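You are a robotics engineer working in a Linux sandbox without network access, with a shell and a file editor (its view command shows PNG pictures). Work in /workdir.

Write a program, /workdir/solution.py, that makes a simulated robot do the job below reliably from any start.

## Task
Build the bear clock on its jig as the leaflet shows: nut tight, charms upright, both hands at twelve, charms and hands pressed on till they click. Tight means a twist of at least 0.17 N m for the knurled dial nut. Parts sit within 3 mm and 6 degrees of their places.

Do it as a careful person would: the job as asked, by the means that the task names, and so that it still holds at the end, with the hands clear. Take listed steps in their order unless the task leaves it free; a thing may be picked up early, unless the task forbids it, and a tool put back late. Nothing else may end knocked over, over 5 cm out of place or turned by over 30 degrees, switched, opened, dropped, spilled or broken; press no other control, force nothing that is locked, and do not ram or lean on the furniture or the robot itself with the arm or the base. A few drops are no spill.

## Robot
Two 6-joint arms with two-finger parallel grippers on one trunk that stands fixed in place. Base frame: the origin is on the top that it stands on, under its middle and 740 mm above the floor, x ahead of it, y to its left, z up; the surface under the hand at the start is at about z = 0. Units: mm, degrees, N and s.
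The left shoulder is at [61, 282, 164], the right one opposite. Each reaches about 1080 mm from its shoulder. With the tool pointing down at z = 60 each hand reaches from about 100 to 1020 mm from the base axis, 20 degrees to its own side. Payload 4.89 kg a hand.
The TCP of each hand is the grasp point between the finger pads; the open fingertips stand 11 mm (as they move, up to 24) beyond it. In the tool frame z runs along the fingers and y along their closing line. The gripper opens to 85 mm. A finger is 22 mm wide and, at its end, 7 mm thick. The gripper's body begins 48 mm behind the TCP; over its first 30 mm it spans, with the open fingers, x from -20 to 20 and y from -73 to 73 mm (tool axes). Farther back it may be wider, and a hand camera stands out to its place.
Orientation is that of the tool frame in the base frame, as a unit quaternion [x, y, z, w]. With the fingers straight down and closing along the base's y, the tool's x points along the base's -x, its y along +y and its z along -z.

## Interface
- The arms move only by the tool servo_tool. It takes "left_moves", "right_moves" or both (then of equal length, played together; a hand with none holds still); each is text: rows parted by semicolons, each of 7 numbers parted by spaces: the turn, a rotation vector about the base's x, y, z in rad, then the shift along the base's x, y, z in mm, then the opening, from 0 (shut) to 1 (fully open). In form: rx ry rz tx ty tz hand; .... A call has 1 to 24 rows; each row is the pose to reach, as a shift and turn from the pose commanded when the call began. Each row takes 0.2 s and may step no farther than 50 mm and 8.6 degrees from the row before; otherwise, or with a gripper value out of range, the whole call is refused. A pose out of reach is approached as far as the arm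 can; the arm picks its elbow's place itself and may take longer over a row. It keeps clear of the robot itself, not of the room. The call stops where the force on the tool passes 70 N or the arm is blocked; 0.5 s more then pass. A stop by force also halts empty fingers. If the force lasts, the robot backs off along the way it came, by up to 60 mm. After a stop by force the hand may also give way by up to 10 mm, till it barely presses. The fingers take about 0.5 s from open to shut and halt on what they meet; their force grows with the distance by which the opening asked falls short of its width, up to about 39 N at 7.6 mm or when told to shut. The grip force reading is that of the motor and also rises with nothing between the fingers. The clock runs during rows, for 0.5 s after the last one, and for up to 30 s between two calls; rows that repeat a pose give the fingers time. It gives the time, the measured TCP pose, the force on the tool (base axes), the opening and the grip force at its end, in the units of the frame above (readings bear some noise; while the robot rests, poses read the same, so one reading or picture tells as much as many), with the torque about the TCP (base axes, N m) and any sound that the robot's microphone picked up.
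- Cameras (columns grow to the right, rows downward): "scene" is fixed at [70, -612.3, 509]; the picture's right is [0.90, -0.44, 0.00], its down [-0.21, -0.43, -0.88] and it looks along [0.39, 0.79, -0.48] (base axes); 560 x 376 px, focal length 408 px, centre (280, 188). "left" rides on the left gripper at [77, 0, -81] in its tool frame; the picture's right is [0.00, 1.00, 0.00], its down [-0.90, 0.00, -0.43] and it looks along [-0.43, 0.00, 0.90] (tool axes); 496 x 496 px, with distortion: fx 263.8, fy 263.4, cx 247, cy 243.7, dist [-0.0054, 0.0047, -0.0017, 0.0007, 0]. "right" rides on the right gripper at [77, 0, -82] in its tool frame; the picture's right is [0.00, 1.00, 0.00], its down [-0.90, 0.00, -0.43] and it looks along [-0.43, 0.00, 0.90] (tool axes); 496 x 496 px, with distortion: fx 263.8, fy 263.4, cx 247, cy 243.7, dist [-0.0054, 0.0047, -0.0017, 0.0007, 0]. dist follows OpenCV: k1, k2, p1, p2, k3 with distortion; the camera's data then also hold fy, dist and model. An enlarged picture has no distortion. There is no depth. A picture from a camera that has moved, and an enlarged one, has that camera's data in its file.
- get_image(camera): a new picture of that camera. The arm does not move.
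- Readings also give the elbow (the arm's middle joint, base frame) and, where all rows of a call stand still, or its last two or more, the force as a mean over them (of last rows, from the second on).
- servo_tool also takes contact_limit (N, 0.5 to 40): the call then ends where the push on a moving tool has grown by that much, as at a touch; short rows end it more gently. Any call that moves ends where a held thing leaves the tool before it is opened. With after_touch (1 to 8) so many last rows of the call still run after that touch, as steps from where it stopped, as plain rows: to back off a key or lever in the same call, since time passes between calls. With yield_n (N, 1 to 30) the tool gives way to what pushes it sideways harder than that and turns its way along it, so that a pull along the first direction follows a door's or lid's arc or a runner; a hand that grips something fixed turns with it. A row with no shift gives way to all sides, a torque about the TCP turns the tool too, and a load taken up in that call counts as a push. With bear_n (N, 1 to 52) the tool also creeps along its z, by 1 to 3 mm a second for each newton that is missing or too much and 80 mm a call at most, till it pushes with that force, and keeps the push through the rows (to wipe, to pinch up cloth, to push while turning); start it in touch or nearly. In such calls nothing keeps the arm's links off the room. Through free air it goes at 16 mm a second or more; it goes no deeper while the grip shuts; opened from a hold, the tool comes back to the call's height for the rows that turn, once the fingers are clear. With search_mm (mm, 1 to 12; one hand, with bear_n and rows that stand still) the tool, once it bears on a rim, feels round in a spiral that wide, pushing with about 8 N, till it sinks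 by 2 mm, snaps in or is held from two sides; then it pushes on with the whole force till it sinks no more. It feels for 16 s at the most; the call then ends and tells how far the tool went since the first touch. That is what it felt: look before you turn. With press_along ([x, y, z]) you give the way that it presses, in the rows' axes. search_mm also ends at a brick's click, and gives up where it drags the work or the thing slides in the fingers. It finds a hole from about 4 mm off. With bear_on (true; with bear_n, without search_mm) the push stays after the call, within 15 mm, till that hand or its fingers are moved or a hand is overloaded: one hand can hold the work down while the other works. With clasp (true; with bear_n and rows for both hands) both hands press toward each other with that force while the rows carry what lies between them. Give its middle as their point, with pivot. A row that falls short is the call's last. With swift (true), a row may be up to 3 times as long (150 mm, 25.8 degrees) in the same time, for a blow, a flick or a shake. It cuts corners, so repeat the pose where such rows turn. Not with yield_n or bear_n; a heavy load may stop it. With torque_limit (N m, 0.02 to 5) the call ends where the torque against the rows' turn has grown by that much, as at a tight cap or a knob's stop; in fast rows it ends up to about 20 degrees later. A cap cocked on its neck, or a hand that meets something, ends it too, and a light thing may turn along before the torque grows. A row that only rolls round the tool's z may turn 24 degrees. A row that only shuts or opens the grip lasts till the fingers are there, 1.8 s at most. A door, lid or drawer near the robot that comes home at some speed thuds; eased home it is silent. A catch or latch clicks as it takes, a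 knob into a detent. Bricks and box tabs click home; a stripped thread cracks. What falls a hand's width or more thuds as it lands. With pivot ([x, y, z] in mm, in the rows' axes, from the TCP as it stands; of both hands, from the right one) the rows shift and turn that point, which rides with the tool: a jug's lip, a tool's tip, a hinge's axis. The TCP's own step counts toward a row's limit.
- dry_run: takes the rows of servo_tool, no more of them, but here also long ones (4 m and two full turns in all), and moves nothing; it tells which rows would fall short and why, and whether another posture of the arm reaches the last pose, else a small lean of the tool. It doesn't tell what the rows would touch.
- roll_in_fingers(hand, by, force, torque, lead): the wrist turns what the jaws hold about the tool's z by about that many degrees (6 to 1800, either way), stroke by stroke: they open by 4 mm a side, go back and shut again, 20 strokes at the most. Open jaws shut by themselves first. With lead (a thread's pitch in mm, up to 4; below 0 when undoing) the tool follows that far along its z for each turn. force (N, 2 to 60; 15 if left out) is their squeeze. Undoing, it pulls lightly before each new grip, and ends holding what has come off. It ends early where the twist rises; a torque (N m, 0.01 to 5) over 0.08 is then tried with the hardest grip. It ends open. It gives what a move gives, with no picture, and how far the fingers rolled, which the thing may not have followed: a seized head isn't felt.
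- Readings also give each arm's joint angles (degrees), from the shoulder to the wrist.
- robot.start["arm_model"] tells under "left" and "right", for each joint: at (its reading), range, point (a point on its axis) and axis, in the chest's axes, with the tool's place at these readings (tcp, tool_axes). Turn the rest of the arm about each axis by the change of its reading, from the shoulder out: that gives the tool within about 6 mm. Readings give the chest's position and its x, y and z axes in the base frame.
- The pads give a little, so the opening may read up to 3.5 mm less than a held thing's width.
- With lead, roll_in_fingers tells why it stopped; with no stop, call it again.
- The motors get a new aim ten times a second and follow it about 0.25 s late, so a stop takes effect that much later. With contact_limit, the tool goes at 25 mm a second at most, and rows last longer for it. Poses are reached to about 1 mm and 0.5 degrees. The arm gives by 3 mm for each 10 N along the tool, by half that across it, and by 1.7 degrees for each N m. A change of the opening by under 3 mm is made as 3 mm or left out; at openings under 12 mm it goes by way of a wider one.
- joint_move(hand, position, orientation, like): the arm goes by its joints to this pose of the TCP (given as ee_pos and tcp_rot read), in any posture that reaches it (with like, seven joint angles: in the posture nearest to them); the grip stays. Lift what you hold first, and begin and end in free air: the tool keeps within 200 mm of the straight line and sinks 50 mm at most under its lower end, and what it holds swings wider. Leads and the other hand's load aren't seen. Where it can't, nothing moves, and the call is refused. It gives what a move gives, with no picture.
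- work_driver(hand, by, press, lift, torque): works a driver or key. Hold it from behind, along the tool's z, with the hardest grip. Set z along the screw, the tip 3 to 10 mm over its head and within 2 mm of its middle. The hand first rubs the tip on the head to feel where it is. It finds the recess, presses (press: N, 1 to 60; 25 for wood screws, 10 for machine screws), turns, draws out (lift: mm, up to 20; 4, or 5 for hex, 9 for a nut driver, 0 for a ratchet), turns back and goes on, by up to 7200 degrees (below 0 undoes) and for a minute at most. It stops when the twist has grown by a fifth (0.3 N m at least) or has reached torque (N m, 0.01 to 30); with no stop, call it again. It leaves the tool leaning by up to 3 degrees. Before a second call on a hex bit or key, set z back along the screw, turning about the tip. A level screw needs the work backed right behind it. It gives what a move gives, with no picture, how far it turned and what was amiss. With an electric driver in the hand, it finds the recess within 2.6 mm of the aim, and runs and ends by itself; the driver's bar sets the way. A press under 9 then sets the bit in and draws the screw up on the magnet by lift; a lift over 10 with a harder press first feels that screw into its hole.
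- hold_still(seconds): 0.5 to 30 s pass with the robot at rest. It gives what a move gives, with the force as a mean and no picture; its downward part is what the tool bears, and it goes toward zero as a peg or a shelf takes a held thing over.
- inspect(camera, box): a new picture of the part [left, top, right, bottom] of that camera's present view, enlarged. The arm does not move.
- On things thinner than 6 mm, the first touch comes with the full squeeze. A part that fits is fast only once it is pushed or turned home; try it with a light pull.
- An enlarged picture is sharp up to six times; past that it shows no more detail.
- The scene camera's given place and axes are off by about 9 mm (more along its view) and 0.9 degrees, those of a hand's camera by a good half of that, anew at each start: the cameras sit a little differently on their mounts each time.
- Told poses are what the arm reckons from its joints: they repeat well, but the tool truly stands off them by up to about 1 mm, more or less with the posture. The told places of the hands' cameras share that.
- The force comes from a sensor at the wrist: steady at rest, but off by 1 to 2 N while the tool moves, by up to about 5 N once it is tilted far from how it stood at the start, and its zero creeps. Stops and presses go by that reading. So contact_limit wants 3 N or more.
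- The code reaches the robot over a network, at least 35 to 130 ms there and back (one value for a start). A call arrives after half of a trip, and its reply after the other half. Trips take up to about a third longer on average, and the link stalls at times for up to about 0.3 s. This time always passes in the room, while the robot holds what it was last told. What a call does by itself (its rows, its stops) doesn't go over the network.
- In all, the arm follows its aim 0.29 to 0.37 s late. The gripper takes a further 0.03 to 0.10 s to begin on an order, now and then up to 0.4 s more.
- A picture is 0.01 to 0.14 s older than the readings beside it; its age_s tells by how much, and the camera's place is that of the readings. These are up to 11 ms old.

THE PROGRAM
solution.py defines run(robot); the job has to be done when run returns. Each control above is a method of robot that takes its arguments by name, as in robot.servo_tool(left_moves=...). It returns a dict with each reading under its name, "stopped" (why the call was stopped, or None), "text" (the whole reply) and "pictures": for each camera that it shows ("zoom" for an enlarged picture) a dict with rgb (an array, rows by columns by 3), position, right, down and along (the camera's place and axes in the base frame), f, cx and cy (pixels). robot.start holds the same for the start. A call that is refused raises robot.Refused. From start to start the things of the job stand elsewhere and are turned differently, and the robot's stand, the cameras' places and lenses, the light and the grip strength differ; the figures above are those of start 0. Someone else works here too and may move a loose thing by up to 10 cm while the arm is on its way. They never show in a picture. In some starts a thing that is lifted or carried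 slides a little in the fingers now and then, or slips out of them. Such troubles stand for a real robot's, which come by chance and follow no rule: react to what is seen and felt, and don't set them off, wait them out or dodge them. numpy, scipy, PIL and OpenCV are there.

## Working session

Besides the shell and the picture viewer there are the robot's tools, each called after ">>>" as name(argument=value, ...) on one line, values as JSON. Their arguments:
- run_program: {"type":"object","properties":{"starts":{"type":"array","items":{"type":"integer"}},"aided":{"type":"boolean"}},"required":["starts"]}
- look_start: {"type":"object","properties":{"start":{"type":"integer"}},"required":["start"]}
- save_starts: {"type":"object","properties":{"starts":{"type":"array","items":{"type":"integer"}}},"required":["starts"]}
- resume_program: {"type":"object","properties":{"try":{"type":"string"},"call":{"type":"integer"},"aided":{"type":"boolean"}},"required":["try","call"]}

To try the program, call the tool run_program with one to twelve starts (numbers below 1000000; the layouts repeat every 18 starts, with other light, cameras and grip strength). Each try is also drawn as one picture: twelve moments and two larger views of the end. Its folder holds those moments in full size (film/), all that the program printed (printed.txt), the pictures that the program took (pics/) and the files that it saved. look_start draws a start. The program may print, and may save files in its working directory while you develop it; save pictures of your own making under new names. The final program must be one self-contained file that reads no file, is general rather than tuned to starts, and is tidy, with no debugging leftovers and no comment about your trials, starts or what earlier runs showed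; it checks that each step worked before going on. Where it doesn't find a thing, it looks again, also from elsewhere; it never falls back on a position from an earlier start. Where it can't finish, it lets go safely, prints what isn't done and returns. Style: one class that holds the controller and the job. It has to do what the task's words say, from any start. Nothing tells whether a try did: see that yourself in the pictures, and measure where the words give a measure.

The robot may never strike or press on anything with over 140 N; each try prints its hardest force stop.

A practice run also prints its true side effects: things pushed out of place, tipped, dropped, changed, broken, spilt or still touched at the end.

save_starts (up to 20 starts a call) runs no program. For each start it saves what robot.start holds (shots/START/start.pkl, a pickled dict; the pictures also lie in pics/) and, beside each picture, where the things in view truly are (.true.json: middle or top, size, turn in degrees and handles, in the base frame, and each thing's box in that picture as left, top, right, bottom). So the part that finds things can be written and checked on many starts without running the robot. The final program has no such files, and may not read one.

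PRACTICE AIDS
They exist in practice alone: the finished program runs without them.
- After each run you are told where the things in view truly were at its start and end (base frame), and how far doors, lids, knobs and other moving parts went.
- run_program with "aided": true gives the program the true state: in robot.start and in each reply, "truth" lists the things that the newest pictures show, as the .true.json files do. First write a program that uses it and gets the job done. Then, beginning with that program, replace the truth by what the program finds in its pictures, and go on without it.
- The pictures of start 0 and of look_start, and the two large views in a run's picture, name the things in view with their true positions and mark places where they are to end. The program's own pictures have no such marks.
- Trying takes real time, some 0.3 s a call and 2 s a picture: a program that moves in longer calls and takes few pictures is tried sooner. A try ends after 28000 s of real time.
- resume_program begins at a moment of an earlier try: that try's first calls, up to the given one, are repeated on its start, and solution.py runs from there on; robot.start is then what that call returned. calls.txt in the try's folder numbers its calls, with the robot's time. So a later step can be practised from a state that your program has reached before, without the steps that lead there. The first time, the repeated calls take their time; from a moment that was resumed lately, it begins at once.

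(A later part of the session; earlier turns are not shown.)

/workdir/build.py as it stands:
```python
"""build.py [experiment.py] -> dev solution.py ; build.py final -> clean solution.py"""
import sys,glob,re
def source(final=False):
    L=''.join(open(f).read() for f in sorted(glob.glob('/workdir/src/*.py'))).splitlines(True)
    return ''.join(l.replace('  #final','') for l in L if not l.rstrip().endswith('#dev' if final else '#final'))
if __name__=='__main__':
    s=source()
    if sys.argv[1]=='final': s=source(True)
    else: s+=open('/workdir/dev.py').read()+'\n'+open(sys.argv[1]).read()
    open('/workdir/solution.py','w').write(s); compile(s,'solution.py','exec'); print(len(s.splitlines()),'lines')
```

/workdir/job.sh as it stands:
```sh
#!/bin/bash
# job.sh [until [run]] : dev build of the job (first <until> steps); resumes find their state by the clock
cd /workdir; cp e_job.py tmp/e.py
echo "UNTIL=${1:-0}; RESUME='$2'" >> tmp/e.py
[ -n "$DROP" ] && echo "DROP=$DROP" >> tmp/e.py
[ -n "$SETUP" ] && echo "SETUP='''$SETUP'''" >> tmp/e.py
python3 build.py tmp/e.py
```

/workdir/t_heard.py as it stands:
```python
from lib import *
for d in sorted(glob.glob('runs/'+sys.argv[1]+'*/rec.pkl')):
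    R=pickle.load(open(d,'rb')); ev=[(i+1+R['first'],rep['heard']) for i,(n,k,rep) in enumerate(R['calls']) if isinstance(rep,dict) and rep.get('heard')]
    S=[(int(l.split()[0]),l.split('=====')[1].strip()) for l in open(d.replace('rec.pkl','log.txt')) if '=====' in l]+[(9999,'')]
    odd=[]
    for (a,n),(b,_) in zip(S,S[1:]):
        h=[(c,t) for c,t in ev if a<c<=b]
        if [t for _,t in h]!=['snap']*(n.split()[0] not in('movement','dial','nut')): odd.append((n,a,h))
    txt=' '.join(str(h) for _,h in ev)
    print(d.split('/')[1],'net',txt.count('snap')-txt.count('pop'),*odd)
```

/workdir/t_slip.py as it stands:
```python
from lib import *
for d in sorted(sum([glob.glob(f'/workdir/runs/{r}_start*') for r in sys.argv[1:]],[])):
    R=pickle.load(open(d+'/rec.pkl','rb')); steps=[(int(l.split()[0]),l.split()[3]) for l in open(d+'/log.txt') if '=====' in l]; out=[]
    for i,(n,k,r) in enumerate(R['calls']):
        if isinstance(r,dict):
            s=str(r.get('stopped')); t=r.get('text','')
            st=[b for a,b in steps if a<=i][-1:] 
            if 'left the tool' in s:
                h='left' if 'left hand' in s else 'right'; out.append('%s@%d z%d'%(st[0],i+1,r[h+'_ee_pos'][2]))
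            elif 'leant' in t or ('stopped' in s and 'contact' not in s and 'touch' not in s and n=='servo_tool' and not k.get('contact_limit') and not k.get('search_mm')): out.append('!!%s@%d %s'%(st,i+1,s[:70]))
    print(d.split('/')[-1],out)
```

```bash
cd /workdir; cat src/i_dial.py; grep -h "MOVE FAILED" -B3 -A4 runs/049_*/log.txt | cut -c1-200
```

```text
    # ------------------------------------------------------------------------ the dial

    def relocate_dial(self):
        """Looks at the dial afresh, first where it is thought to be."""
        hand = min(self.calibrated, key=lambda hand: self.awkwardness(hand, self.dial[:3, 3]) + 3 * (hand != self.active))
        pictures = self.look_round(hand, self.dial[:3, 3], 400, 480, (25, 25))
        pose, agreement, _ = fit_pose(pictures, self.dial, printed(DIAL_EDGES), [8, 5, 3, 2, 1])
        self.note("dial again", agreement, _show(pose))  #dev
        for slant in (None, 22, 35):
            if agreement < 0.55:
                pictures += self.overview(slant) if slant else []
                pose = self.find_dial(pictures)
                agreement = float(pose is not None)
        if pose is None:
            raise RuntimeError("the dial is nowhere to be seen")
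        self.dial, self.room["dial"] = pose, dial_solids(pose)
        if not self.block_known:
            self.find_block(pictures + self.bench)

    def sight_spindle(self):
        """The dial's seat, from how the movement lies in its nest."""
        nest = self.jig @ shift(z=NEST_FLOOR)
        pictures = self.look_round(self.main, apply(nest, [0, 0, 20]), 240, 170, (28, 28))
        pose, merit = fit_part(pictures, "movement", nest, (2, 2, 1, 0.02, 0.02, 2))
        self.note("spindle", merit, _show(inverse(nest) @ pose))  #dev
        if merit < 0.35:
            raise RuntimeError("the movement is no longer in its nest")
        return planar(*pose[:2, 3], DIAL_TOP, yaw_of(pose))

    def lifting_way(self, grip, tool):
        """Tool poses that take the gripped dial into the air."""
        if not grip.hinged:
            return [shift(z=rise) @ tool for rise in np.linspace(6, max(60, 150 - self.dial[2, 3]), 14)]
        ear = self.dial @ grip.ear
        upright = planar(*ear[:3, 3], yaw_of(ear))
        way = [between(ear, upright, min(1, index / 8)) for index in range(len(RAISING))]
        way = [shift(*upright[:3, :3] @ (step * [1 - grip.drag, 1, 1])) @ pose @ inverse(ear) @ tool for pose, step in zip(way, RAISING)]
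        return way + [shift(z=rise) @ way[-1] for rise in range(10, 107, 16)]

    def dial_grips(self, seat):
        """The ways in which the dial can be taken and seated, the best first: (seat, grip, hand).

        Where nothing else is left, the seat is one a quarter or half turn off, to take the dial from anew.
        """
        def failures(choice):
            ends = [pose @ choice[1].pose for pose in (self.dial, choice[0])]
            return sum(apart(end, failed)[0] < 25 for end in ends for failed in self.failed_grips)

        bodies, round_seat = self.obstacles(("clutter", "dial")), self.obstacles(("clutter", "dial", "jig", "spindle"))
        seats, hands = [seat @ turn("z", yaw) for yaw in (0, 90, -90, 180)], sorted(self.calibrated, key=lambda hand: hand != self.main)
        for goal, grip, hand in sorted(product(seats, ear_grips(), hands), key=failures):
            tool = shift(z=2.5 * grip.hinged) @ self.dial @ grip.pose
            up, down, hanging = self.lifting_way(grip, tool), laying_way(grip, goal), apply(swung(grip, HANGING), DIAL_POINTS)
            if (self.reachable(hand, [tool, tool @ shift(z=-STANDOFF)], grip.opening, bodies)
                    and self.reachable(hand, [tool, *up[::3]], EAR_WIDTH, bodies)
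                    and self.reachable(hand, [*down[::2], goal @ grip.pose], 70, round_seat)
                    and (not grip.hinged or self.reachable(hand, up[-7:], EAR_WIDTH, [], 0.7, spheres_at(hanging, 24))
                         and self.reachable(hand, down[:2], EAR_WIDTH, [], -5, spheres_at(hanging, 8)))):
                self.note("dial grip", hand, grip.hinged, grip.drag, _show(grip.pose @ DOWN), "seat turned", round(yaw_of(inverse(seat) @ goal)))  #dev
                yield goal, grip, hand

    def take_dial(self, hand, grip):
        """From the stand-off, checks that the dial is still there and lifts it. Returns the way it took, if it is held."""
        picture = self.photograph(hand, self.dial[:3, 3], 900)
        pose, agreement, _ = fit_pose([picture], self.dial, printed(DIAL_EDGES), [4, 3, 2, 1], slack=[3, 3, 1, 0.3, 0.3, 3])
        self.note("dial standoff", agreement, _show(pose))  #dev
        if agreement < 0.4:
            return None
        self.dial = planar(*pose[:2, 3], 9, yaw_of(pose)) if pose[2, 3] < 11.5 and tilt_of(pose) < 1.5 else pose
        if not self.close_on(hand, self.dial @ grip.pose, EAR_WIDTH):
            return None
        way = [self.tool(hand), *self.lifting_way(grip, self.tool(hand))]
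        self.follow(hand, way[1:])
        self.room["dial"] = []
        return way if self.holding(hand) else None

    def measure_dial(self, hand, held):
        """How the dial sits in the fingers; as it was thought to, if the picture does not tell."""
        picture = self.photograph(hand, apply(self.tool(hand), [40, 0, 0]), 900)
        tool = self.tool(hand)
        fits = [fit_pose([picture], tool @ turn("y", droop) @ turn("z", yaw) @ held, printed(DIAL_EDGES), [6, 4, 3, 2, 1, 0.7])
                for droop in range(-18, 19, 2) for yaw in (0, -4, 4)]
        pose, agreement, _ = max(fits, key=lambda found: found[1])
        self.note("dial held", agreement, _show(pose), _show(inverse(tool @ held) @ pose))  #dev
        return inverse(tool) @ pose if agreement > 0.4 else held

    def carry_dial(self, hand, grip, seat):
        """Carries the lifted dial to above the spindle. Returns how it is held, or None if it does not get there."""
        held = self.measure_dial(hand, swung(grip, HANGING * grip.hinged))
        self.load[hand] = spheres_at(apply(held, DIAL_POINTS), 7.1)
        if grip.hinged:
            over, down, *way = laying_way(grip, seat, apart(held, swung(grip, 0))[1])
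            there, held = self.travel(hand, over, pace=0.5), swung(grip, LEANING)
            if there and self.follow(hand, line_between(over, down, 12, 6) + way, contact_limit=10):
                there = False
                self.slide(hand, over, step=8)
        else:
            there = self.travel(hand, shift(z=70) @ seat @ inverse(held), pace=0.5)
        return held if there and self.holding(hand) else None

    def lower_dial(self, hand, grip, seat, held):
        """Threads the dial over the spindle and on to the boss, measuring it on the way. Tells whether it is down."""
        def tool_at(height):
            return seat @ at_ear(grip, shift(-0.0013 * height ** 2 * grip.hinged, 0, height)) @ inverse(level)

        top = 92 if grip.hinged else 48
        for heights in ([top], [top], np.arange(top, 20, -3), np.arange(20, -1, -2)):
            held = self.measure_dial(hand, held)
            swing = np.degrees(np.arcsin((self.tool(hand) @ held @ grip.ear)[2, 0])) * grip.hinged
            level = held @ at_ear(grip, turn("y", swing))
            if not self.holding(hand) or apart(self.tool(hand), tool_at(heights[0]))[0] > (45 if heights[0] == top else 12):
                return False
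            self.slide(hand, tool_at(heights[0]), step=6, rest=1)
            self.follow(hand, [tool_at(height) for height in [*heights, heights[-1]]], contact_limit=8)
            held = level @ at_ear(grip, turn("y", -grip.hinged * heights[-1] / 3.8))
        for radius in (1.0, 2.0, 3.0, None):
            proud = (self.tool(hand) @ self.measure_dial(hand, held))[2, 3] - DIAL_TOP
            if radius is None or not 2.5 < proud < 10:
                return proud < 2.5
            self.note("WIGGLE", radius)  #dev
            self.follow(hand, [seat @ planar(x, y, 0, radius * (-1) ** (step // 3)) @ inverse(level)
                               for step, (x, y) in enumerate(ring(radius, 18))] + [tool_at(0)] * 2)

    def seat_dial(self, hand, grip, seat, way_up):
        """Puts the lifted dial on the movement and lets go; if it does not get there, puts it back."""
        held = self.carry_dial(hand, grip, seat)
        above = self.tool(hand)
        if held is not None:
            self.dial = seat
            for _ in range(3):
                if self.lower_dial(hand, grip, seat, held) or not self.holding(hand):
                    break
                self.note("DIAL RETRY")  #dev
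                self.slide(hand, above, step=6)
            else:
                self.lower_till_borne(hand)
        elif self.holding(hand) and self.travel(hand, way_up[-1], pace=0.5):
            self.note("DIAL PUT BACK")  #dev
            self.failed_grips.append(seat @ grip.pose)
            self.follow(hand, way_up[::-1], contact_limit=10)
        else:
            self.dial = planar(*(self.tool(hand) @ inverse(grip.pose))[:2, 3], 30, 0)
            self.lower_till_borne(hand)
        self.let_go(hand, 16)
        self.slide(hand, self.tool(hand) @ shift(z=-STANDOFF - 10), step=10)

    def mount_dial(self):
        self.make_room()
        origin, seat = self.dial[:3, 3], self.sight_spindle()
        for _ in range(9):
            self.relocate_dial()
            distance, angle = apart(self.dial, seat)
            if distance < 3 and angle < 4:
                self.dial = planar(*self.dial[:2, 3], DIAL_TOP, yaw_of(self.dial))
                self.gather_hints(self.look_round(self.main, [*origin[:2], 20], 420, 520, (25, 25)))
                return self.make_room()
            for goal, grip, hand in self.dial_grips(seat):
                self.set_opening(hand, grip.opening)
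                if self.travel(hand, self.dial @ grip.pose @ shift(z=-STANDOFF)) and self.attainable(hand, [self.dial @ grip.pose]):
                    way = self.take_dial(hand, grip)
                    if way:
                        self.seat_dial(hand, grip, goal, way)
                    break
        raise RuntimeError("the dial does not go on to the movement")
 658 1185.7 standoff 0.88 (358.1 -25.5 0.0 yaw -80.9 tilt 0.0) [0.64 0.1  0.  ]
 660 1189.0 down [ 0.11 -0.57 -0.57] False
 661 1190.4 shut 16.1 15.93
 663 1193.4 MOVE FAILED right stopped in row 4 (right hand): the held thing left the tool; the commanded pose is now the measured one 229.21 4.95 0.0
right_grip_force: 25.3
right_joint angles: [47.9, 21.9, 0.0, 99.6, 121.1, 90.2, 41.8]
right_elbow: [160.8, -297.9, 558.0]
right joints allow a turn about the tool's z of: [130.0, -210.0]
```

```bash
cd /workdir; export OMP_NUM_THREADS=1; cp -r src tmp/src_049; DROP="{'*':0.12,'dial':0}" ./job.sh
```

```text
2159 lines
```

>>> run_program(starts=[108,109,110,112,114,115,117,118,120,121,122,123])

```text
start 108: the program ran to its end; ended at 1215 s after 709 calls; force stops 0; side effects: none; picture: runs/050_start108/film.png
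truly, at the start (base frame, mm): clock movement middle [503.0, 72.0, 27.0], turned -174.0 degrees; bear dial middle [260.0, 584.0, 65.0], turned -55.0 degrees; knurled dial nut middle [498.0, -44.0, 5.0], turned 157.0 degrees; pegged bear middle [317.0, 94.0, 10.0], turned 116.0 degrees; pegged bear middle [265.0, 8.0, 16.0], turned -95.0 degrees; pegged bear middle [255.0, -47.0, 16.0], turned -107.0 degrees; pegged bear middle [245.0, -102.0, 16.0], turned -94.0 degrees; pegged heart middle [173.0, -59.0, 9.0], turned -31.0 degrees; pegged heart middle [546.0, 238.0, 9.0], turned 2.0 degrees; pegged heart middle [508.0, 159.0, 9.0], turned 92.0 degrees; pegged heart middle [140.0, 166.0, 9.0], turned -167.0 degrees; pegged star middle [274.0, -219.0, 9.0], turned -91.0 degrees; pegged star middle [436.0, 261.0, 9.0], turned 62.0 degrees; pegged star middle [178.0, 59.0, 9.0], turned 38.0 degrees; pegged star middle [324.0, -203.0, 9.0], turned -162.0 degrees; hour hand middle [641.0, -64.0, 5.0], turned -159.0 degrees
truly, at the end (base frame, mm): clock movement middle [316.0, 260.0, 73.0], turned -90.0 degrees; bear dial middle [308.0, 260.0, 67.0], turned -89.0 degrees; knurled dial nut middle [305.0, 260.0, 76.0], turned -10.0 degrees; pegged bear middle [392.0, 262.0, 73.0], turned -89.0 degrees; pegged bear middle [308.0, 174.0, 73.0], turned -89.0 degrees; pegged bear middle [304.0, 346.0, 73.0], turned -89.0 degrees; pegged bear middle [220.0, 258.0, 73.0], turned -88.0 degrees; pegged heart middle [345.0, 335.0, 73.0], turned -89.0 degrees; pegged heart middle [379.0, 218.0, 73.0], turned -89.0 degrees; pegged heart middle [263.0, 184.0, 73.0], turned -89.0 degrees; pegged heart middle [229.0, 301.0, 73.0], turned -89.0 degrees; pegged star middle [261.0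, 332.0, 73.0], turned -161.0 degrees; pegged star middle [350.0, 188.0, 73.0], turned -17.0 degrees; pegged star middle [233.0, 215.0, 73.0], turned -89.0 degrees; pegged star middle [377.0, 305.0, 73.0], turned 55.0 degrees; hour hand middle [326.0, 260.0, 87.0], turned -90.0 degrees
The clock is built.
done 17 clock 1215.4
cpu 45 s

start 109: the program ran to its end; ended at 1536 s after 926 calls; force stops 0; side effects: none; picture: runs/050_start109/film.png
truly, at the start (base frame, mm): clock movement middle [576.0, -38.0, 27.0], turned -69.0 degrees; bear dial middle [269.0, 533.0, 65.0], turned -85.0 degrees; knurled dial nut middle [460.0, 188.0, 5.0], turned 64.0 degrees; pegged bear middle [298.0, 128.0, 9.0], turned -156.0 degrees; pegged bear middle [230.0, 13.0, 16.0], turned -85.0 degrees; pegged bear middle [230.0, -43.0, 16.0], turned -97.0 degrees; pegged bear middle [230.0, -99.0, 16.0], turned -84.0 degrees; pegged heart middle [552.0, 273.0, 9.0], turned -31.0 degrees; pegged heart middle [75.0, 112.0, 9.0], turned 131.0 degrees; pegged heart middle [159.0, -27.0, 9.0], turned -61.0 degrees; pegged heart middle [118.0, 27.0, 9.0], turned 173.0 degrees; pegged star middle [292.0, -186.0, 9.0], turned 87.0 degrees; pegged star middle [340.0, -213.0, 9.0], turned 97.0 degrees; pegged star middle [488.0, 270.0, 9.0], turned -9.0 degrees; pegged star middle [427.0, 135.0, 9.0], turned -115.0 degrees; hour hand middle [476.0, 27.0, 5.0], turned 43.0 degrees
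truly, at the end (base frame, mm): clock movement middle [316.0, 260.0, 73.0], turned -90.0 degrees; bear dial middle [308.0, 260.0, 67.0], turned -89.0 degrees; knurled dial nut middle [305.0, 260.0, 76.0], turned -36.0 degrees; pegged bear middle [392.0, 261.0, 73.0], turned -88.0 degrees; pegged bear middle [307.0, 174.0, 73.0], turned -89.0 degrees; pegged bear middle [220.0, 259.0, 73.0], turned -89.0 degrees; pegged bear middle [305.0, 346.0, 73.0], turned -90.0 degrees; pegged heart middle [379.0, 218.0, 73.0], turned -89.0 degrees; pegged heart middle [262.0, 185.0, 73.0], turned -88.0 degrees; pegged heart middle [229.0, 302.0, 73.0], turned -90.0 degrees; pegged heart middle [346.0, 335.0, 73.0], turned -89.0 degrees; pegged star middle [261.0, 336.0, 73.0], turned -18.0 degrees; pegged star middle [379.0, 306.0, 73.0], turned -17.0 degrees; pegged star middle [232.0, 216.0, 73.0], turned -89.0 degrees; pegged star middle [347.0, 185.0, 73.0], turned 126.0 degrees; hour hand middle [326.0, 261.0, 87.0], turned -89.0 degrees
The clock is built.
done 17 clock 1535.7
cpu 64 s

start 110: the program ran to its end; ended at 1431 s after 813 calls; force stops 0; side effects: none; picture: runs/050_start110/film.png
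truly, at the start (base frame, mm): clock movement middle [440.0, 178.0, 27.0], turned 161.0 degrees; bear dial middle [340.0, 636.0, 65.0], turned -106.0 degrees; knurled dial nut middle [529.0, 44.0, 5.0], turned -115.0 degrees; pegged bear middle [284.0, 206.0, 10.0], turned -86.0 degrees; pegged bear middle [230.0, 113.0, 16.0], turned -85.0 degrees; pegged bear middle [230.0, 57.0, 16.0], turned -97.0 degrees; pegged bear middle [251.0, -76.0, 9.0], turned 1.0 degrees; pegged heart middle [262.0, 513.0, 9.0], turned 84.0 degrees; pegged heart middle [452.0, 283.0, 9.0], turned -77.0 degrees; pegged heart middle [541.0, -42.0, 9.0], turned 8.0 degrees; pegged heart middle [526.0, 97.0, 9.0], turned -2.0 degrees; pegged star middle [177.0, 254.0, 9.0], turned -95.0 degrees; pegged star middle [120.0, 118.0, 9.0], turned 90.0 degrees; pegged star middle [459.0, 91.0, 9.0], turned -9.0 degrees; pegged star middle [563.0, 158.0, 9.0], turned 2.0 degrees; hour hand middle [463.0, 29.0, 5.0], turned -69.0 degrees
truly, at the end (base frame, mm): clock movement middle [316.0, 360.0, 73.0], turned -89.0 degrees; bear dial middle [308.0, 360.0, 67.0], turned -87.0 degrees; knurled dial nut middle [305.0, 360.0, 76.0], turned 132.0 degrees; pegged bear middle [392.0, 364.0, 73.0], turned -87.0 degrees; pegged bear middle [311.0, 274.0, 73.0], turned -87.0 degrees; pegged bear middle [221.0, 356.0, 73.0], turned -87.0 degrees; pegged bear middle [303.0, 446.0, 73.0], turned -86.0 degrees; pegged heart middle [381.0, 320.0, 73.0], turned -88.0 degrees; pegged heart middle [265.0, 283.0, 73.0], turned -86.0 degrees; pegged heart middle [344.0, 436.0, 73.0], turned -88.0 degrees; pegged heart middle [228.0, 399.0, 73.0], turned -88.0 degrees; pegged star middle [352.0, 286.0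, 73.0], turned -160.0 degrees; pegged star middle [233.0, 315.0, 73.0], turned -15.0 degrees; pegged star middle [259.0, 430.0, 73.0], turned -160.0 degrees; pegged star middle [379.0, 406.0, 73.0], turned -88.0 degrees; hour hand middle [326.0, 361.0, 87.0], turned -87.0 degrees
The clock is built.
done 17 clock 1430.8
cpu 57 s

start 112: the program ran to its end; ended at 2296 s after 1409 calls; force stops 0; side effects: none; picture: runs/050_start112/film.png
truly, at the start (base frame, mm): clock movement middle [537.0, 124.0, 27.0], turned 107.0 degrees; bear dial middle [232.0, 639.0, 65.0], turned -90.0 degrees; knurled dial nut middle [424.0, 83.0, 5.0], turned 0.0 degrees; pegged bear middle [77.0, 179.0, 9.0], turned -16.0 degrees; pegged bear middle [133.0, 198.0, 9.0], turned -60.0 degrees; pegged bear middle [230.0, 57.0, 16.0], turned -97.0 degrees; pegged bear middle [108.0, 11.0, 9.0], turned -104.0 degrees; pegged heart middle [316.0, 211.0, 9.0], turned -4.0 degrees; pegged heart middle [234.0, -86.0, 9.0], turned 43.0 degrees; pegged star middle [454.0, 162.0, 9.0], turned -88.0 degrees; pegged star middle [495.0, 247.0, 9.0], turned 132.0 degrees; pegged star middle [175.0, 343.0, 8.0], turned 45.0 degrees; pegged star middle [261.0, 208.0, 10.0], turned -147.0 degrees; hour hand middle [441.0, 41.0, 5.0], turned -80.0 degrees; minute hand middle [444.0, -89.0, 6.0], turned -32.0 degrees; drying board middle [285.0, 85.0, 7.0], turned -90.0 degrees
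truly, at the end (base frame, mm): clock movement middle [317.0, 360.0, 73.0], turned -90.0 degrees; bear dial middle [309.0, 360.0, 67.0], turned -89.0 degrees; knurled dial nut middle [306.0, 360.0, 76.0], turned -106.0 degrees; pegged bear middle [308.0, 274.0, 73.0], turned -88.0 degrees; pegged bear middle [393.0, 362.0, 73.0], turned -89.0 degrees; pegged bear middle [221.0, 358.0, 73.0], turned -89.0 degrees; pegged heart middle [230.0, 402.0, 73.0], turned -89.0 degrees; pegged heart middle [380.0, 318.0, 73.0], turned -89.0 degrees; pegged heart middle [263.0, 285.0, 73.0], turned -88.0 degrees; pegged heart middle [346.0, 435.0, 73.0], turned -88.0 degrees; pegged star middle [262.0, 435.0, 73.0], turned -16.0 degrees; pegged star middle [350.0, 288.0, 73.0], turned -17.0 degrees; pegged star middle [378.0, 403.0, 73.0], turned 128.0 degrees; hour hand middle [327.0, 360.0, 87.0], turned -89.0 degrees; minute hand middle [336.0, 360.0, 99.0], turned -90.0 degrees
The clock is built.
done 17 clock 2296.2
cpu 129 s

start 114: the program ran to its end; ended at 1687 s after 1069 calls; force stops 0; side effects: none; picture: runs/050_start114/film.png
truly, at the start (base frame, mm): clock movement middle [449.0, 711.0, 27.0], turned -132.0 degrees; bear dial middle [320.0, 1053.0, 65.0], turned -80.0 degrees; knurled dial nut middle [425.0, 622.0, 5.0], turned -57.0 degrees; pegged bear middle [156.0, 676.0, 9.0], turned 30.0 degrees; pegged bear middle [193.0, 404.0, 9.0], turned -73.0 degrees; pegged heart middle [534.0, 485.0, 9.0], turned -2.0 degrees; pegged heart middle [414.0, 525.0, 9.0], turned 158.0 degrees; pegged heart middle [481.0, 439.0, 9.0], turned 150.0 degrees; pegged heart middle [281.0, 337.0, 9.0], turned -79.0 degrees; pegged star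 middle [432.0, 834.0, 9.0], turned -108.0 degrees; pegged star middle [429.0, 341.0, 9.0], turned -53.0 degrees; pegged star middle [354.0, 561.0, 9.0], turned -65.0 degrees; pegged star middle [368.0, 656.0, 9.0], turned 94.0 degrees; hour hand middle [507.0, 527.0, 5.0], turned -77.0 degrees; minute hand middle [412.0, 454.0, 6.0], turned 177.0 degrees; leaflet middle [649.0, -60.0, 133.0], turned -90.0 degrees
truly, at the end (base frame, mm): 
Stopped, as the star cannot be brought to its place. Not done: star at 11, hour hand, minute hand.
done 14 clock 1687.1
cpu 75 s

start 115: the program ran to its end; ended at 1731 s after 931 calls; force stops 0; side effects: none; picture: runs/050_start115/film.png
truly, at the start (base frame, mm): clock movement middle [270.0, 241.0, 27.0], turned -91.0 degrees; bear dial middle [149.0, 1027.0, 65.0], turned -65.0 degrees; knurled dial nut middle [411.0, 532.0, 5.0], turned 64.0 degrees; pegged bear middle [83.0, 670.0, 9.0], turned -35.0 degrees; pegged bear middle [180.0, 407.0, 16.0], turned -97.0 degrees; pegged bear middle [180.0, 351.0, 16.0], turned -84.0 degrees; pegged heart middle [169.0, 275.0, 9.0], turned 20.0 degrees; pegged heart middle [487.0, 475.0, 9.0], turned -86.0 degrees; pegged star middle [459.0, 426.0, 8.0], turned -27.0 degrees; pegged star middle [351.0, 545.0, 9.0], turned -159.0 degrees; pegged star middle [438.0, 679.0, 9.0], turned 80.0 degrees; pegged star middle [433.0, 622.0, 9.0], turned -102.0 degrees; hour hand middle [470.0, 417.0, 5.0], turned -48.0 degrees; minute hand middle [499.0, 330.0, 6.0], turned 132.0 degrees; leaflet middle [649.0, -160.0, 133.0], turned -90.0 degrees; wooden block middle [150.0, 1028.0, 30.0], turned -65.0 degrees
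truly, at the end (base frame, mm): bear dial middle [258.0, 710.0, 67.0], turned -89.0 degrees; knurled dial nut middle [254.0, 710.0, 76.0], turned -52.0 degrees; pegged bear middle [342.0, 711.0, 73.0], turned -89.0 degrees; pegged bear middle [257.0, 624.0, 73.0], turned -88.0 degrees; pegged bear middle [170.0, 709.0, 73.0], turned -89.0 degrees; pegged bear middle [255.0, 796.0, 73.0], turned -89.0 degrees; pegged heart middle [329.0, 668.0, 73.0], turned -88.0 degrees; pegged heart middle [296.0, 785.0, 73.0], turned -86.0 degrees; pegged heart middle [179.0, 752.0, 73.0], turned -89.0 degrees; pegged heart middle [212.0, 635.0, 73.0], turned -87.0 degrees; pegged star middle [329.0, 753.0, 73.0], turned -159.0 degrees; pegged star middle [297.0, 637.0, 73.0], turned 55.0 degrees; pegged star middle [181.0, 668.0, 73.0], turned -17.0 degrees; pegged star middle [209.0, 783.0, 73.0], turned 128.0 degrees; hour hand middle [275.0, 710.0, 87.0], turned -91.0 degrees; minute hand middle [285.0, 710.0, 99.0], turned -90.0 degrees
The clock is built.
done 17 clock 1731.4
cpu 63 s

start 117: the program ran to its end; ended at 1564 s after 938 calls; force stops 0; side effects: none; picture: runs/050_start117/film.png
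truly, at the start (base frame, mm): clock movement middle [508.0, 372.0, 27.0], turned -9.0 degrees; bear dial middle [246.0, 606.0, 65.0], turned -78.0 degrees; knurled dial nut middle [409.0, 151.0, 5.0], turned 164.0 degrees; pegged bear middle [230.0, 169.0, 16.0], turned -90.0 degrees; pegged bear middle [97.0, 165.0, 9.0], turned 77.0 degrees; pegged bear middle [147.0, 101.0, 9.0], turned 3.0 degrees; pegged bear middle [89.0, -8.0, 9.0], turned -20.0 degrees; pegged heart middle [601.0, 102.0, 9.0], turned 177.0 degrees; pegged heart middle [272.0, -99.0, 9.0], turned 83.0 degrees; pegged heart middle [509.0, 243.0, 9.0], turned -32.0 degrees; pegged heart middle [512.0, 164.0, 9.0], turned -174.0 degrees; pegged star middle [132.0, -103.0, 9.0], turned -58.0 degrees; pegged star middle [454.0, 281.0, 9.0], turned 132.0 degrees; pegged star middle [506.0, 76.0, 9.0], turned -147.0 degrees; pegged star middle [151.0, 195.0, 9.0], turned -120.0 degrees; hour hand middle [432.0, 92.0, 5.0], turned 57.0 degrees
truly, at the end (base frame, mm): clock movement middle [310.0, 360.0, 77.0], turned -90.0 degrees; bear dial middle [301.0, 360.0, 71.0], turned -91.0 degrees; knurled dial nut middle [299.0, 360.0, 81.0], turned 7.0 degrees; pegged bear middle [386.0, 359.0, 73.0], turned -91.0 degrees; pegged bear middle [298.0, 274.0, 78.0], turned -90.0 degrees; pegged bear middle [214.0, 361.0, 82.0], turned -91.0 degrees; pegged bear middle [301.0, 446.0, 77.0], turned -92.0 degrees; pegged heart middle [254.0, 286.0, 80.0], turned -91.0 degrees; pegged heart middle [342.0, 434.0, 76.0], turned -90.0 degrees; pegged heart middle [371.0, 316.0, 74.0], turned -91.0 degrees; pegged heart middle [224.0, 404.0, 81.0], turned -91.0 degrees; pegged star middle [374.0, 401.0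, 74.0], turned -163.0 degrees; pegged star middle [341.0, 287.0, 76.0], turned -19.0 degrees; pegged star middle [222.0, 319.0, 81.0], turned 51.0 degrees; pegged star middle [255.0, 434.0, 80.0], turned 124.0 degrees; hour hand middle [320.0, 360.0, 91.0], turned -92.0 degrees
The clock is built.
done 17 clock 1564.3
cpu 65 s

start 118: the program ran to its end; ended at 1616 s after 1003 calls; force stops 0; side effects: none; picture: runs/050_start118/film.png
truly, at the start (base frame, mm): clock movement middle [557.0, 54.0, 27.0], turned -30.0 degrees; bear dial middle [350.0, 692.0, 65.0], turned -119.0 degrees; knurled dial nut middle [424.0, 152.0, 5.0], turned -75.0 degrees; pegged bear middle [258.0, 215.0, 9.0], turned 94.0 degrees; pegged bear middle [49.0, 177.0, 9.0], turned -154.0 degrees; pegged bear middle [230.0, 57.0, 16.0], turned -97.0 degrees; pegged bear middle [207.0, -95.0, 9.0], turned 156.0 degrees; pegged heart middle [425.0, 350.0, 9.0], turned -161.0 degrees; pegged heart middle [204.0, 231.0, 9.0], turned -52.0 degrees; pegged heart middle [359.0, 226.0, 9.0], turned 138.0 degrees; pegged heart middle [154.0, 213.0, 9.0], turned -174.0 degrees; pegged star middle [490.0, 289.0, 9.0], turned 161.0 degrees; pegged star middle [154.0, 90.0, 9.0], turned 12.0 degrees; pegged star middle [491.0, 219.0, 9.0], turned 148.0 degrees; pegged star middle [475.0, 110.0, 9.0], turned 33.0 degrees; hour hand middle [440.0, 18.0, 5.0], turned 68.0 degrees
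truly, at the end (base frame, mm): bear dial middle [308.0, 360.0, 67.0], turned -90.0 degrees; knurled dial nut middle [305.0, 360.0, 76.0], turned 159.0 degrees; pegged bear middle [392.0, 360.0, 73.0], turned -90.0 degrees; pegged bear middle [220.0, 360.0, 73.0], turned -90.0 degrees; pegged bear middle [306.0, 274.0, 73.0], turned -90.0 degrees; pegged bear middle [306.0, 446.0, 73.0], turned -90.0 degrees; pegged heart middle [230.0, 403.0, 73.0], turned -89.0 degrees; pegged heart middle [379.0, 317.0, 73.0], turned -90.0 degrees; pegged heart middle [261.0, 285.0, 73.0], turned -89.0 degrees; pegged heart middle [347.0, 434.0, 73.0], turned -90.0 degrees; pegged star middle [347.0, 286.0, 73.0], turned 55.0 degrees; pegged star middle [381.0, 403.0, 73.0], turned -89.0 degrees; pegged star middle [232.0, 317.0, 73.0], turned -90.0 degrees; pegged star middle [263.0, 434.0, 73.0], turned -90.0 degrees; hour hand middle [326.0, 360.0, 87.0], turned -90.0 degrees; minute hand middle [336.0, 360.0, 99.0], turned -89.0 degrees
The clock is built.
done 17 clock 1616.3
cpu 67 s

start 120: the program ran to its end; ended at 1324 s after 785 calls; force stops 0; side effects: none; picture: runs/050_start120/film.png
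truly, at the start (base frame, mm): clock movement middle [488.0, 358.0, 27.0], turned -62.0 degrees; bear dial middle [313.0, 624.0, 65.0], turned -59.0 degrees; knurled dial nut middle [519.0, 176.0, 5.0], turned -1.0 degrees; pegged bear middle [84.0, 201.0, 9.0], turned 77.0 degrees; pegged bear middle [230.0, 113.0, 16.0], turned -85.0 degrees; pegged bear middle [191.0, 10.0, 10.0], turned 103.0 degrees; pegged bear middle [231.0, -77.0, 9.0], turned -86.0 degrees; pegged heart middle [398.0, 92.0, 9.0], turned -59.0 degrees; pegged heart middle [441.0, 275.0, 9.0], turned 52.0 degrees; pegged heart middle [242.0, 227.0, 9.0], turned -68.0 degrees; pegged heart middle [53.0, 92.0, 9.0], turned -176.0 degrees; pegged star middle [116.0, 264.0, 9.0], turned 85.0 degrees; pegged star middle [490.0, 76.0, 9.0], turned -35.0 degrees; pegged star middle [445.0, 161.0, 9.0], turned 175.0 degrees; pegged star middle [165.0, 73.0, 9.0], turned -142.0 degrees; hour hand middle [424.0, 29.0, 5.0], turned -89.0 degrees
truly, at the end (base frame, mm): clock movement middle [316.0, 360.0, 73.0], turned -91.0 degrees; bear dial middle [308.0, 360.0, 67.0], turned -90.0 degrees; knurled dial nut middle [305.0, 360.0, 76.0], turned -123.0 degrees; pegged bear middle [306.0, 274.0, 73.0], turned -90.0 degrees; pegged bear middle [392.0, 360.0, 73.0], turned -90.0 degrees; pegged bear middle [220.0, 361.0, 73.0], turned -90.0 degrees; pegged bear middle [306.0, 446.0, 73.0], turned -90.0 degrees; pegged heart middle [261.0, 286.0, 73.0], turned -92.0 degrees; pegged heart middle [230.0, 404.0, 73.0], turned -91.0 degrees; pegged heart middle [378.0, 317.0, 73.0], turned -90.0 degrees; pegged heart middle [347.0, 435.0, 73.0], turned -86.0 degrees; pegged star middle [231.0, 319.0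, 73.0], turned -17.0 degrees; pegged star middle [263.0, 435.0, 73.0], turned -90.0 degrees; pegged star middle [346.0, 287.0, 73.0], turned 52.0 degrees; pegged star middle [378.0, 402.0, 73.0], turned 126.0 degrees; hour hand middle [326.0, 360.0, 87.0], turned -90.0 degrees
The clock is built.
done 17 clock 1324.3
cpu 54 s

start 121: the program ran to its end; ended at 1725 s after 1028 calls; force stops 0; side effects: none; picture: runs/050_start121/film.png
truly, at the start (base frame, mm): clock movement middle [494.0, 425.0, 27.0], turned 66.0 degrees; bear dial middle [304.0, 652.0, 65.0], turned -109.0 degrees; knurled dial nut middle [405.0, 101.0, 5.0], turned -127.0 degrees; pegged bear middle [133.0, 276.0, 9.0], turned -157.0 degrees; pegged bear middle [76.0, 222.0, 9.0], turned 55.0 degrees; pegged bear middle [192.0, 38.0, 10.0], turned 114.0 degrees; pegged bear middle [276.0, -92.0, 9.0], turned -156.0 degrees; pegged heart middle [124.0, 4.0, 9.0], turned 149.0 degrees; pegged heart middle [179.0, 283.0, 9.0], turned 24.0 degrees; pegged heart middle [527.0, 176.0, 9.0], turned 48.0 degrees; pegged heart middle [363.0, 210.0, 8.0], turned 93.0 degrees; pegged star middle [151.0, 200.0, 9.0], turned -163.0 degrees; pegged star middle [499.0, 95.0, 9.0], turned 72.0 degrees; pegged star middle [419.0, 240.0, 9.0], turned -158.0 degrees; pegged star middle [438.0, 186.0, 9.0], turned -171.0 degrees; hour hand middle [427.0, -8.0, 5.0], turned -115.0 degrees
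truly, at the end (base frame, mm): clock movement middle [316.0, 360.0, 73.0], turned -90.0 degrees; bear dial middle [308.0, 360.0, 67.0], turned -89.0 degrees; knurled dial nut middle [305.0, 360.0, 76.0], turned 130.0 degrees; pegged bear middle [392.0, 362.0, 73.0], turned -88.0 degrees; pegged bear middle [220.0, 358.0, 73.0], turned -89.0 degrees; pegged bear middle [308.0, 274.0, 73.0], turned -89.0 degrees; pegged bear middle [305.0, 446.0, 73.0], turned -89.0 degrees; pegged heart middle [346.0, 435.0, 73.0], turned -88.0 degrees; pegged heart middle [229.0, 402.0, 73.0], turned -88.0 degrees; pegged heart middle [379.0, 319.0, 73.0], turned -89.0 degrees; pegged star middle [348.0, 287.0, 73.0], turned 55.0 degrees; pegged star middle [379.0, 406.0, 73.0], turned -16.0 degrees; pegged star middle [233.0, 316.0, 73.0], turned -88.0 degrees; pegged star middle [259.0, 435.0, 73.0], turned 56.0 degrees; hour hand middle [326.0, 361.0, 87.0], turned -89.0 degrees; minute hand middle [335.0, 361.0, 99.0], turned -89.0 degrees
The clock is built.
done 17 clock 1725.0
cpu 69 s

start 122: the program ran to its end; ended at 2069 s after 1315 calls; force stops 0; side effects: none; picture: runs/050_start122/film.png
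truly, at the start (base frame, mm): clock movement middle [568.0, -173.0, 27.0], turned -172.0 degrees; bear dial middle [268.0, 540.0, 65.0], turned -114.0 degrees; knurled dial nut middle [537.0, 56.0, 5.0], turned -95.0 degrees; pegged bear middle [80.0, 185.0, 9.0], turned 124.0 degrees; pegged bear middle [139.0, 133.0, 9.0], turned 100.0 degrees; pegged bear middle [230.0, -43.0, 16.0], turned -97.0 degrees; pegged bear middle [147.0, -118.0, 9.0], turned -114.0 degrees; pegged heart middle [253.0, 139.0, 9.0], turned 106.0 degrees; pegged heart middle [373.0, -191.0, 9.0], turned -60.0 degrees; pegged heart middle [179.0, -204.0, 9.0], turned 51.0 degrees; pegged heart middle [466.0, 88.0, 9.0], turned -178.0 degrees; pegged star middle [272.0, -139.0, 9.0], turned -109.0 degrees; pegged star middle [482.0, 220.0, 9.0], turned 55.0 degrees; pegged star middle [413.0, 81.0, 9.0], turned 70.0 degrees; pegged star middle [131.0, -8.0, 9.0], turned 93.0 degrees; hour hand middle [554.0, -48.0, 5.0], turned -91.0 degrees
truly, at the end (base frame, mm): bear dial middle [308.0, 260.0, 67.0], turned -88.0 degrees; knurled dial nut middle [305.0, 260.0, 76.0], turned 165.0 degrees; pegged bear middle [309.0, 174.0, 73.0], turned -88.0 degrees; pegged bear middle [392.0, 264.0, 73.0], turned -88.0 degrees; pegged bear middle [303.0, 346.0, 73.0], turned -88.0 degrees; pegged bear middle [220.0, 257.0, 73.0], turned -88.0 degrees; pegged heart middle [380.0, 220.0, 73.0], turned -89.0 degrees; pegged heart middle [228.0, 300.0, 73.0], turned -87.0 degrees; pegged heart middle [344.0, 336.0, 73.0], turned -87.0 degrees; pegged heart middle [264.0, 184.0, 73.0], turned -88.0 degrees; pegged star middle [258.0, 334.0, 73.0], turned 56.0 degrees; pegged star middle [438.0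, 0.0, 9.0], turned -110.0 degrees; pegged star middle [351.0, 189.0, 73.0], turned -17.0 degrees; pegged star middle [233.0, 216.0, 73.0], turned -15.0 degrees; hour hand middle [554.0, -48.0, 5.0], turned -91.0 degrees; minute hand middle [459.0, -118.0, 6.0], turned -56.0 degrees
Stopped, as the star cannot be brought to its place. Not done: star at 11, hour hand, minute hand.
done 14 clock 2068.7
cpu 109 s

start 123: the program ran to its end; ended at 1412 s after 813 calls; force stops 0; side effects: none; picture: runs/050_start123/film.png
truly, at the start (base frame, mm): clock movement middle [453.0, 411.0, 27.0], turned -16.0 degrees; bear dial middle [212.0, 562.0, 65.0], turned -107.0 degrees; knurled dial nut middle [416.0, 151.0, 5.0], turned -62.0 degrees; pegged bear middle [78.0, 211.0, 9.0], turned -81.0 degrees; pegged bear middle [180.0, 63.0, 16.0], turned -85.0 degrees; pegged bear middle [180.0, 7.0, 16.0], turned -97.0 degrees; pegged bear middle [163.0, -124.0, 9.0], turned 24.0 degrees; pegged heart middle [237.0, 177.0, 9.0], turned 58.0 degrees; pegged heart middle [423.0, 286.0, 9.0], turned -23.0 degrees; pegged heart middle [25.0, 208.0, 9.0], turned 91.0 degrees; pegged star middle [309.0, -139.0, 9.0], turned -12.0 degrees; pegged star middle [380.0, 85.0, 9.0], turned -83.0 degrees; pegged star middle [536.0, 103.0, 9.0], turned 105.0 degrees; pegged star middle [434.0, 97.0, 9.0], turned -85.0 degrees; hour hand middle [483.0, 6.0, 5.0], turned -82.0 degrees; minute hand middle [396.0, -157.0, 6.0], turned 18.0 degrees
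truly, at the end (base frame, mm): clock movement middle [265.0, 310.0, 73.0], turned -90.0 degrees; bear dial middle [257.0, 310.0, 67.0], turned -90.0 degrees; knurled dial nut middle [254.0, 310.0, 76.0], turned 179.0 degrees; pegged bear middle [341.0, 310.0, 73.0], turned -91.0 degrees; pegged bear middle [256.0, 396.0, 73.0], turned -91.0 degrees; pegged bear middle [255.0, 224.0, 73.0], turned -90.0 degrees; pegged bear middle [169.0, 310.0, 73.0], turned -90.0 degrees; pegged heart middle [297.0, 384.0, 73.0], turned -91.0 degrees; pegged heart middle [328.0, 267.0, 73.0], turned -90.0 degrees; pegged heart middle [210.0, 236.0, 73.0], turned -89.0 degrees; pegged heart middle [179.0, 353.0, 73.0], turned -91.0 degrees; pegged star middle [330.0, 353.0, 73.0], turned -89.0 degrees; pegged star middle [296.0, 234.0, 73.0], turned 127.0 degrees; pegged star middle [212.0, 386.0, 73.0], turned -18.0 degrees; pegged star middle [178.0, 266.0, 73.0], turned 127.0 degrees; hour hand middle [275.0, 310.0, 87.0], turned -90.0 degrees
The clock is built.
done 17 clock 1412.0
cpu 60 s
```

```bash
cd /workdir; export OMP_NUM_THREADS=1; grep -c "TEST DROP" runs/050_*/log.txt | tr '\n' ' '; echo; python3 t_heard.py 050 | cut -c1-250; python3 t_slip.py 050 | cut -c1-250; grep -E " (base|=====|TEST|[A-Z]{4})" runs/050_start117/log.txt | awk '{$1=$1};1' | cut -c1-110 | tail -62
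```

```text
runs/050_start108/log.txt:1 runs/050_start109/log.txt:2 runs/050_start110/log.txt:1 runs/050_start112/log.txt:5 runs/050_start114/log.txt:2 runs/050_start115/log.txt:2 runs/050_start117/log.txt:4 runs/050_start118/log.txt:3 runs/050_start120/log.txt:2 runs/050_start121/log.txt:1 runs/050_start122/log.txt:3 runs/050_start123/log.txt:1 
050_start108 net 14 ('nut', 141, [(159, 'thud')])
050_start109 net 14
050_start110 net 14
050_start112 net 14 ('minute hand', 1341, [(1358, 'thud'), (1402, 'snap')])
050_start114 net 10 ('bear at 6', 313, [(353, 'thud')]) ('star at 11', 808, [(825, 'thud')])
050_start115 net 14
050_start117 net 14 ('heart at 4', 482, [(499, 'thud'), (532, 'snap')])
050_start118 net 14
050_start120 net 14
050_start121 net 14
050_start122 net 11 ('star at 11', 1054, [])
050_start123 net 14
050_start108 []
050_start109 ['movement@69 z75', "!!['heart']@519 stopped in row 8 (right hand): the arm was blocked (forearm on somethi", 'minute@919 z143']
050_start110 ['hour@765 z135']
050_start112 []
050_start114 []
050_start115 ['minute@924 z152']
050_start117 []
050_start118 ['nut@167 z77']
050_start120 []
050_start121 ['minute@1021 z143']
050_start122 []
050_start123 []
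272 558.0 base 0.97 (305.0 358.5 72.0 yaw -91.2 tilt 0.0)
273 558.0 ===== bear at 3
294 591.1 base 0.97 (304.4 358.5 72.2 yaw -91.2 tilt 0.0)
304 606.9 base 0.96 (304.5 358.5 72.2 yaw -91.3 tilt 0.0)
305 606.9 ===== bear at 6
328 650.2 base 0.98 (304.9 359.7 71.4 yaw -91.5 tilt 0.0)
338 665.9 base 0.97 (304.9 359.5 71.4 yaw -91.6 tilt 0.0)
339 665.9 ===== bear at 9
357 690.7 TEST DROP [241.9 -35.8 78.7]
359 693.8 MOVE FAILED right dropped 178.14 42.62 .5, -0.6, -1.4]
359 693.8 RECOVER bear [240.7 -35.5 78.6] None
387 739.5 base 0.98 (305.8 359.2 72.2 yaw -91.4 tilt 0.1)
398 759.1 base 0.96 (305.6 358.7 72.3 yaw -90.9 tilt 0.1)
399 759.1 TURN HOME
408 771.1 base 0.97 (305.6 358.7 72.2 yaw -90.9 tilt 0.1)
409 771.1 TURN HOME
418 782.8 base 0.96 (305.6 359.4 72.2 yaw -90.9 tilt 0.1)
419 782.8 RECOVER bear [306.94 445.39 63.8 ] None
444 814.1 base 0.98 (305.5 359.3 72.2 yaw -90.8 tilt 0.1)
451 826.4 base 0.96 (305.4 358.8 72.2 yaw -90.7 tilt 0.1)
452 826.4 ===== heart at 1
471 852.3 base 0.98 (304.2 357.9 72.2 yaw -90.7 tilt 0.0)
481 867.3 base 0.97 (304.2 357.5 72.1 yaw -90.7 tilt 0.0)
482 867.3 ===== heart at 4
498 890.8 TEST DROP [448.9 208.4 131. ]
500 893.8 MOVE FAILED left dropped 202.07 60.25 ce: [0.7, 0.0, -0.4]
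500 893.8 RECOVER heart [448.9 208.2 130.9] None
526 930.9 base 0.97 (304.2 358.2 72.2 yaw -90.7 tilt 0.0)
536 945.9 base 0.91 (303.9 358.6 72.2 yaw -90.8 tilt 0.0)
537 945.9 ===== heart at 7
555 971.6 TEST DROP [457.1 35.2 91.3]
557 974.8 MOVE FAILED left dropped 174.16 93.73 ce: [0.4, -0.5, -0.1]
557 974.8 RECOVER heart [457.2 35.1 91.4] None
578 1008.8 RECOVER heart [456.49 59.33 0. ] None
694 1181.0 base 0.94 (305.0 359.3 71.3 yaw -91.0 tilt 0.0)
703 1195.8 base 0.99 (305.0 359.4 71.6 yaw -91.0 tilt 0.0)
704 1195.8 ===== heart at 10
727 1236.6 base 0.95 (305.9 356.7 72.2 yaw -90.8 tilt 0.0)
737 1251.8 base 0.97 (305.9 356.2 72.5 yaw -90.8 tilt 0.0)
738 1251.8 ===== star at 2
758 1282.0 base 0.89 (306.2 356.4 71.3 yaw -90.8 tilt 0.1)
768 1297.6 base 0.92 (306.2 356.6 71.1 yaw -90.8 tilt 0.0)
769 1297.6 ===== star at 5
792 1339.0 base 0.94 (304.6 358.4 71.4 yaw -90.9 tilt 0.0)
799 1351.5 base 1.0 (304.5 358.7 71.6 yaw -90.9 tilt 0.0)
800 1351.5 ===== star at 8
820 1384.1 base 0.94 (304.5 359.0 71.7 yaw -91.0 tilt 0.0)
830 1399.9 base 0.96 (304.7 359.1 71.6 yaw -91.1 tilt 0.0)
831 1399.9 ===== star at 11
850 1428.8 base 0.98 (305.0 358.8 71.4 yaw -91.0 tilt 0.0)
856 1440.3 base 0.99 (304.8 359.1 71.1 yaw -90.9 tilt 0.0)
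857 1440.3 ===== hour hand
877 1470.8 base 0.98 (304.7 359.6 71.6 yaw -90.8 tilt 0.0)
888 1487.2 base 0.98 (304.6 359.3 71.6 yaw -90.8 tilt 0.0)
889 1487.2 PRESS ON
898 1501.8 base 0.59 (298.2 359.0 72.1 yaw -90.4 tilt 0.0)
899 1501.8 ===== minute hand
918 1527.4 base 0.54 (297.7 358.5 75.6 yaw -90.4 tilt 0.0)
921 1536.0 SEARCHED [ 1.31 -0.59 0.92] []
926 1541.4 base 0.47 (297.1 359.3 72.8 yaw -90.7 tilt 0.0)
927 1541.4 PRESS ON
935 1555.7 base 0.46 (297.2 360.4 73.1 yaw -91.1 tilt 0.0)
```

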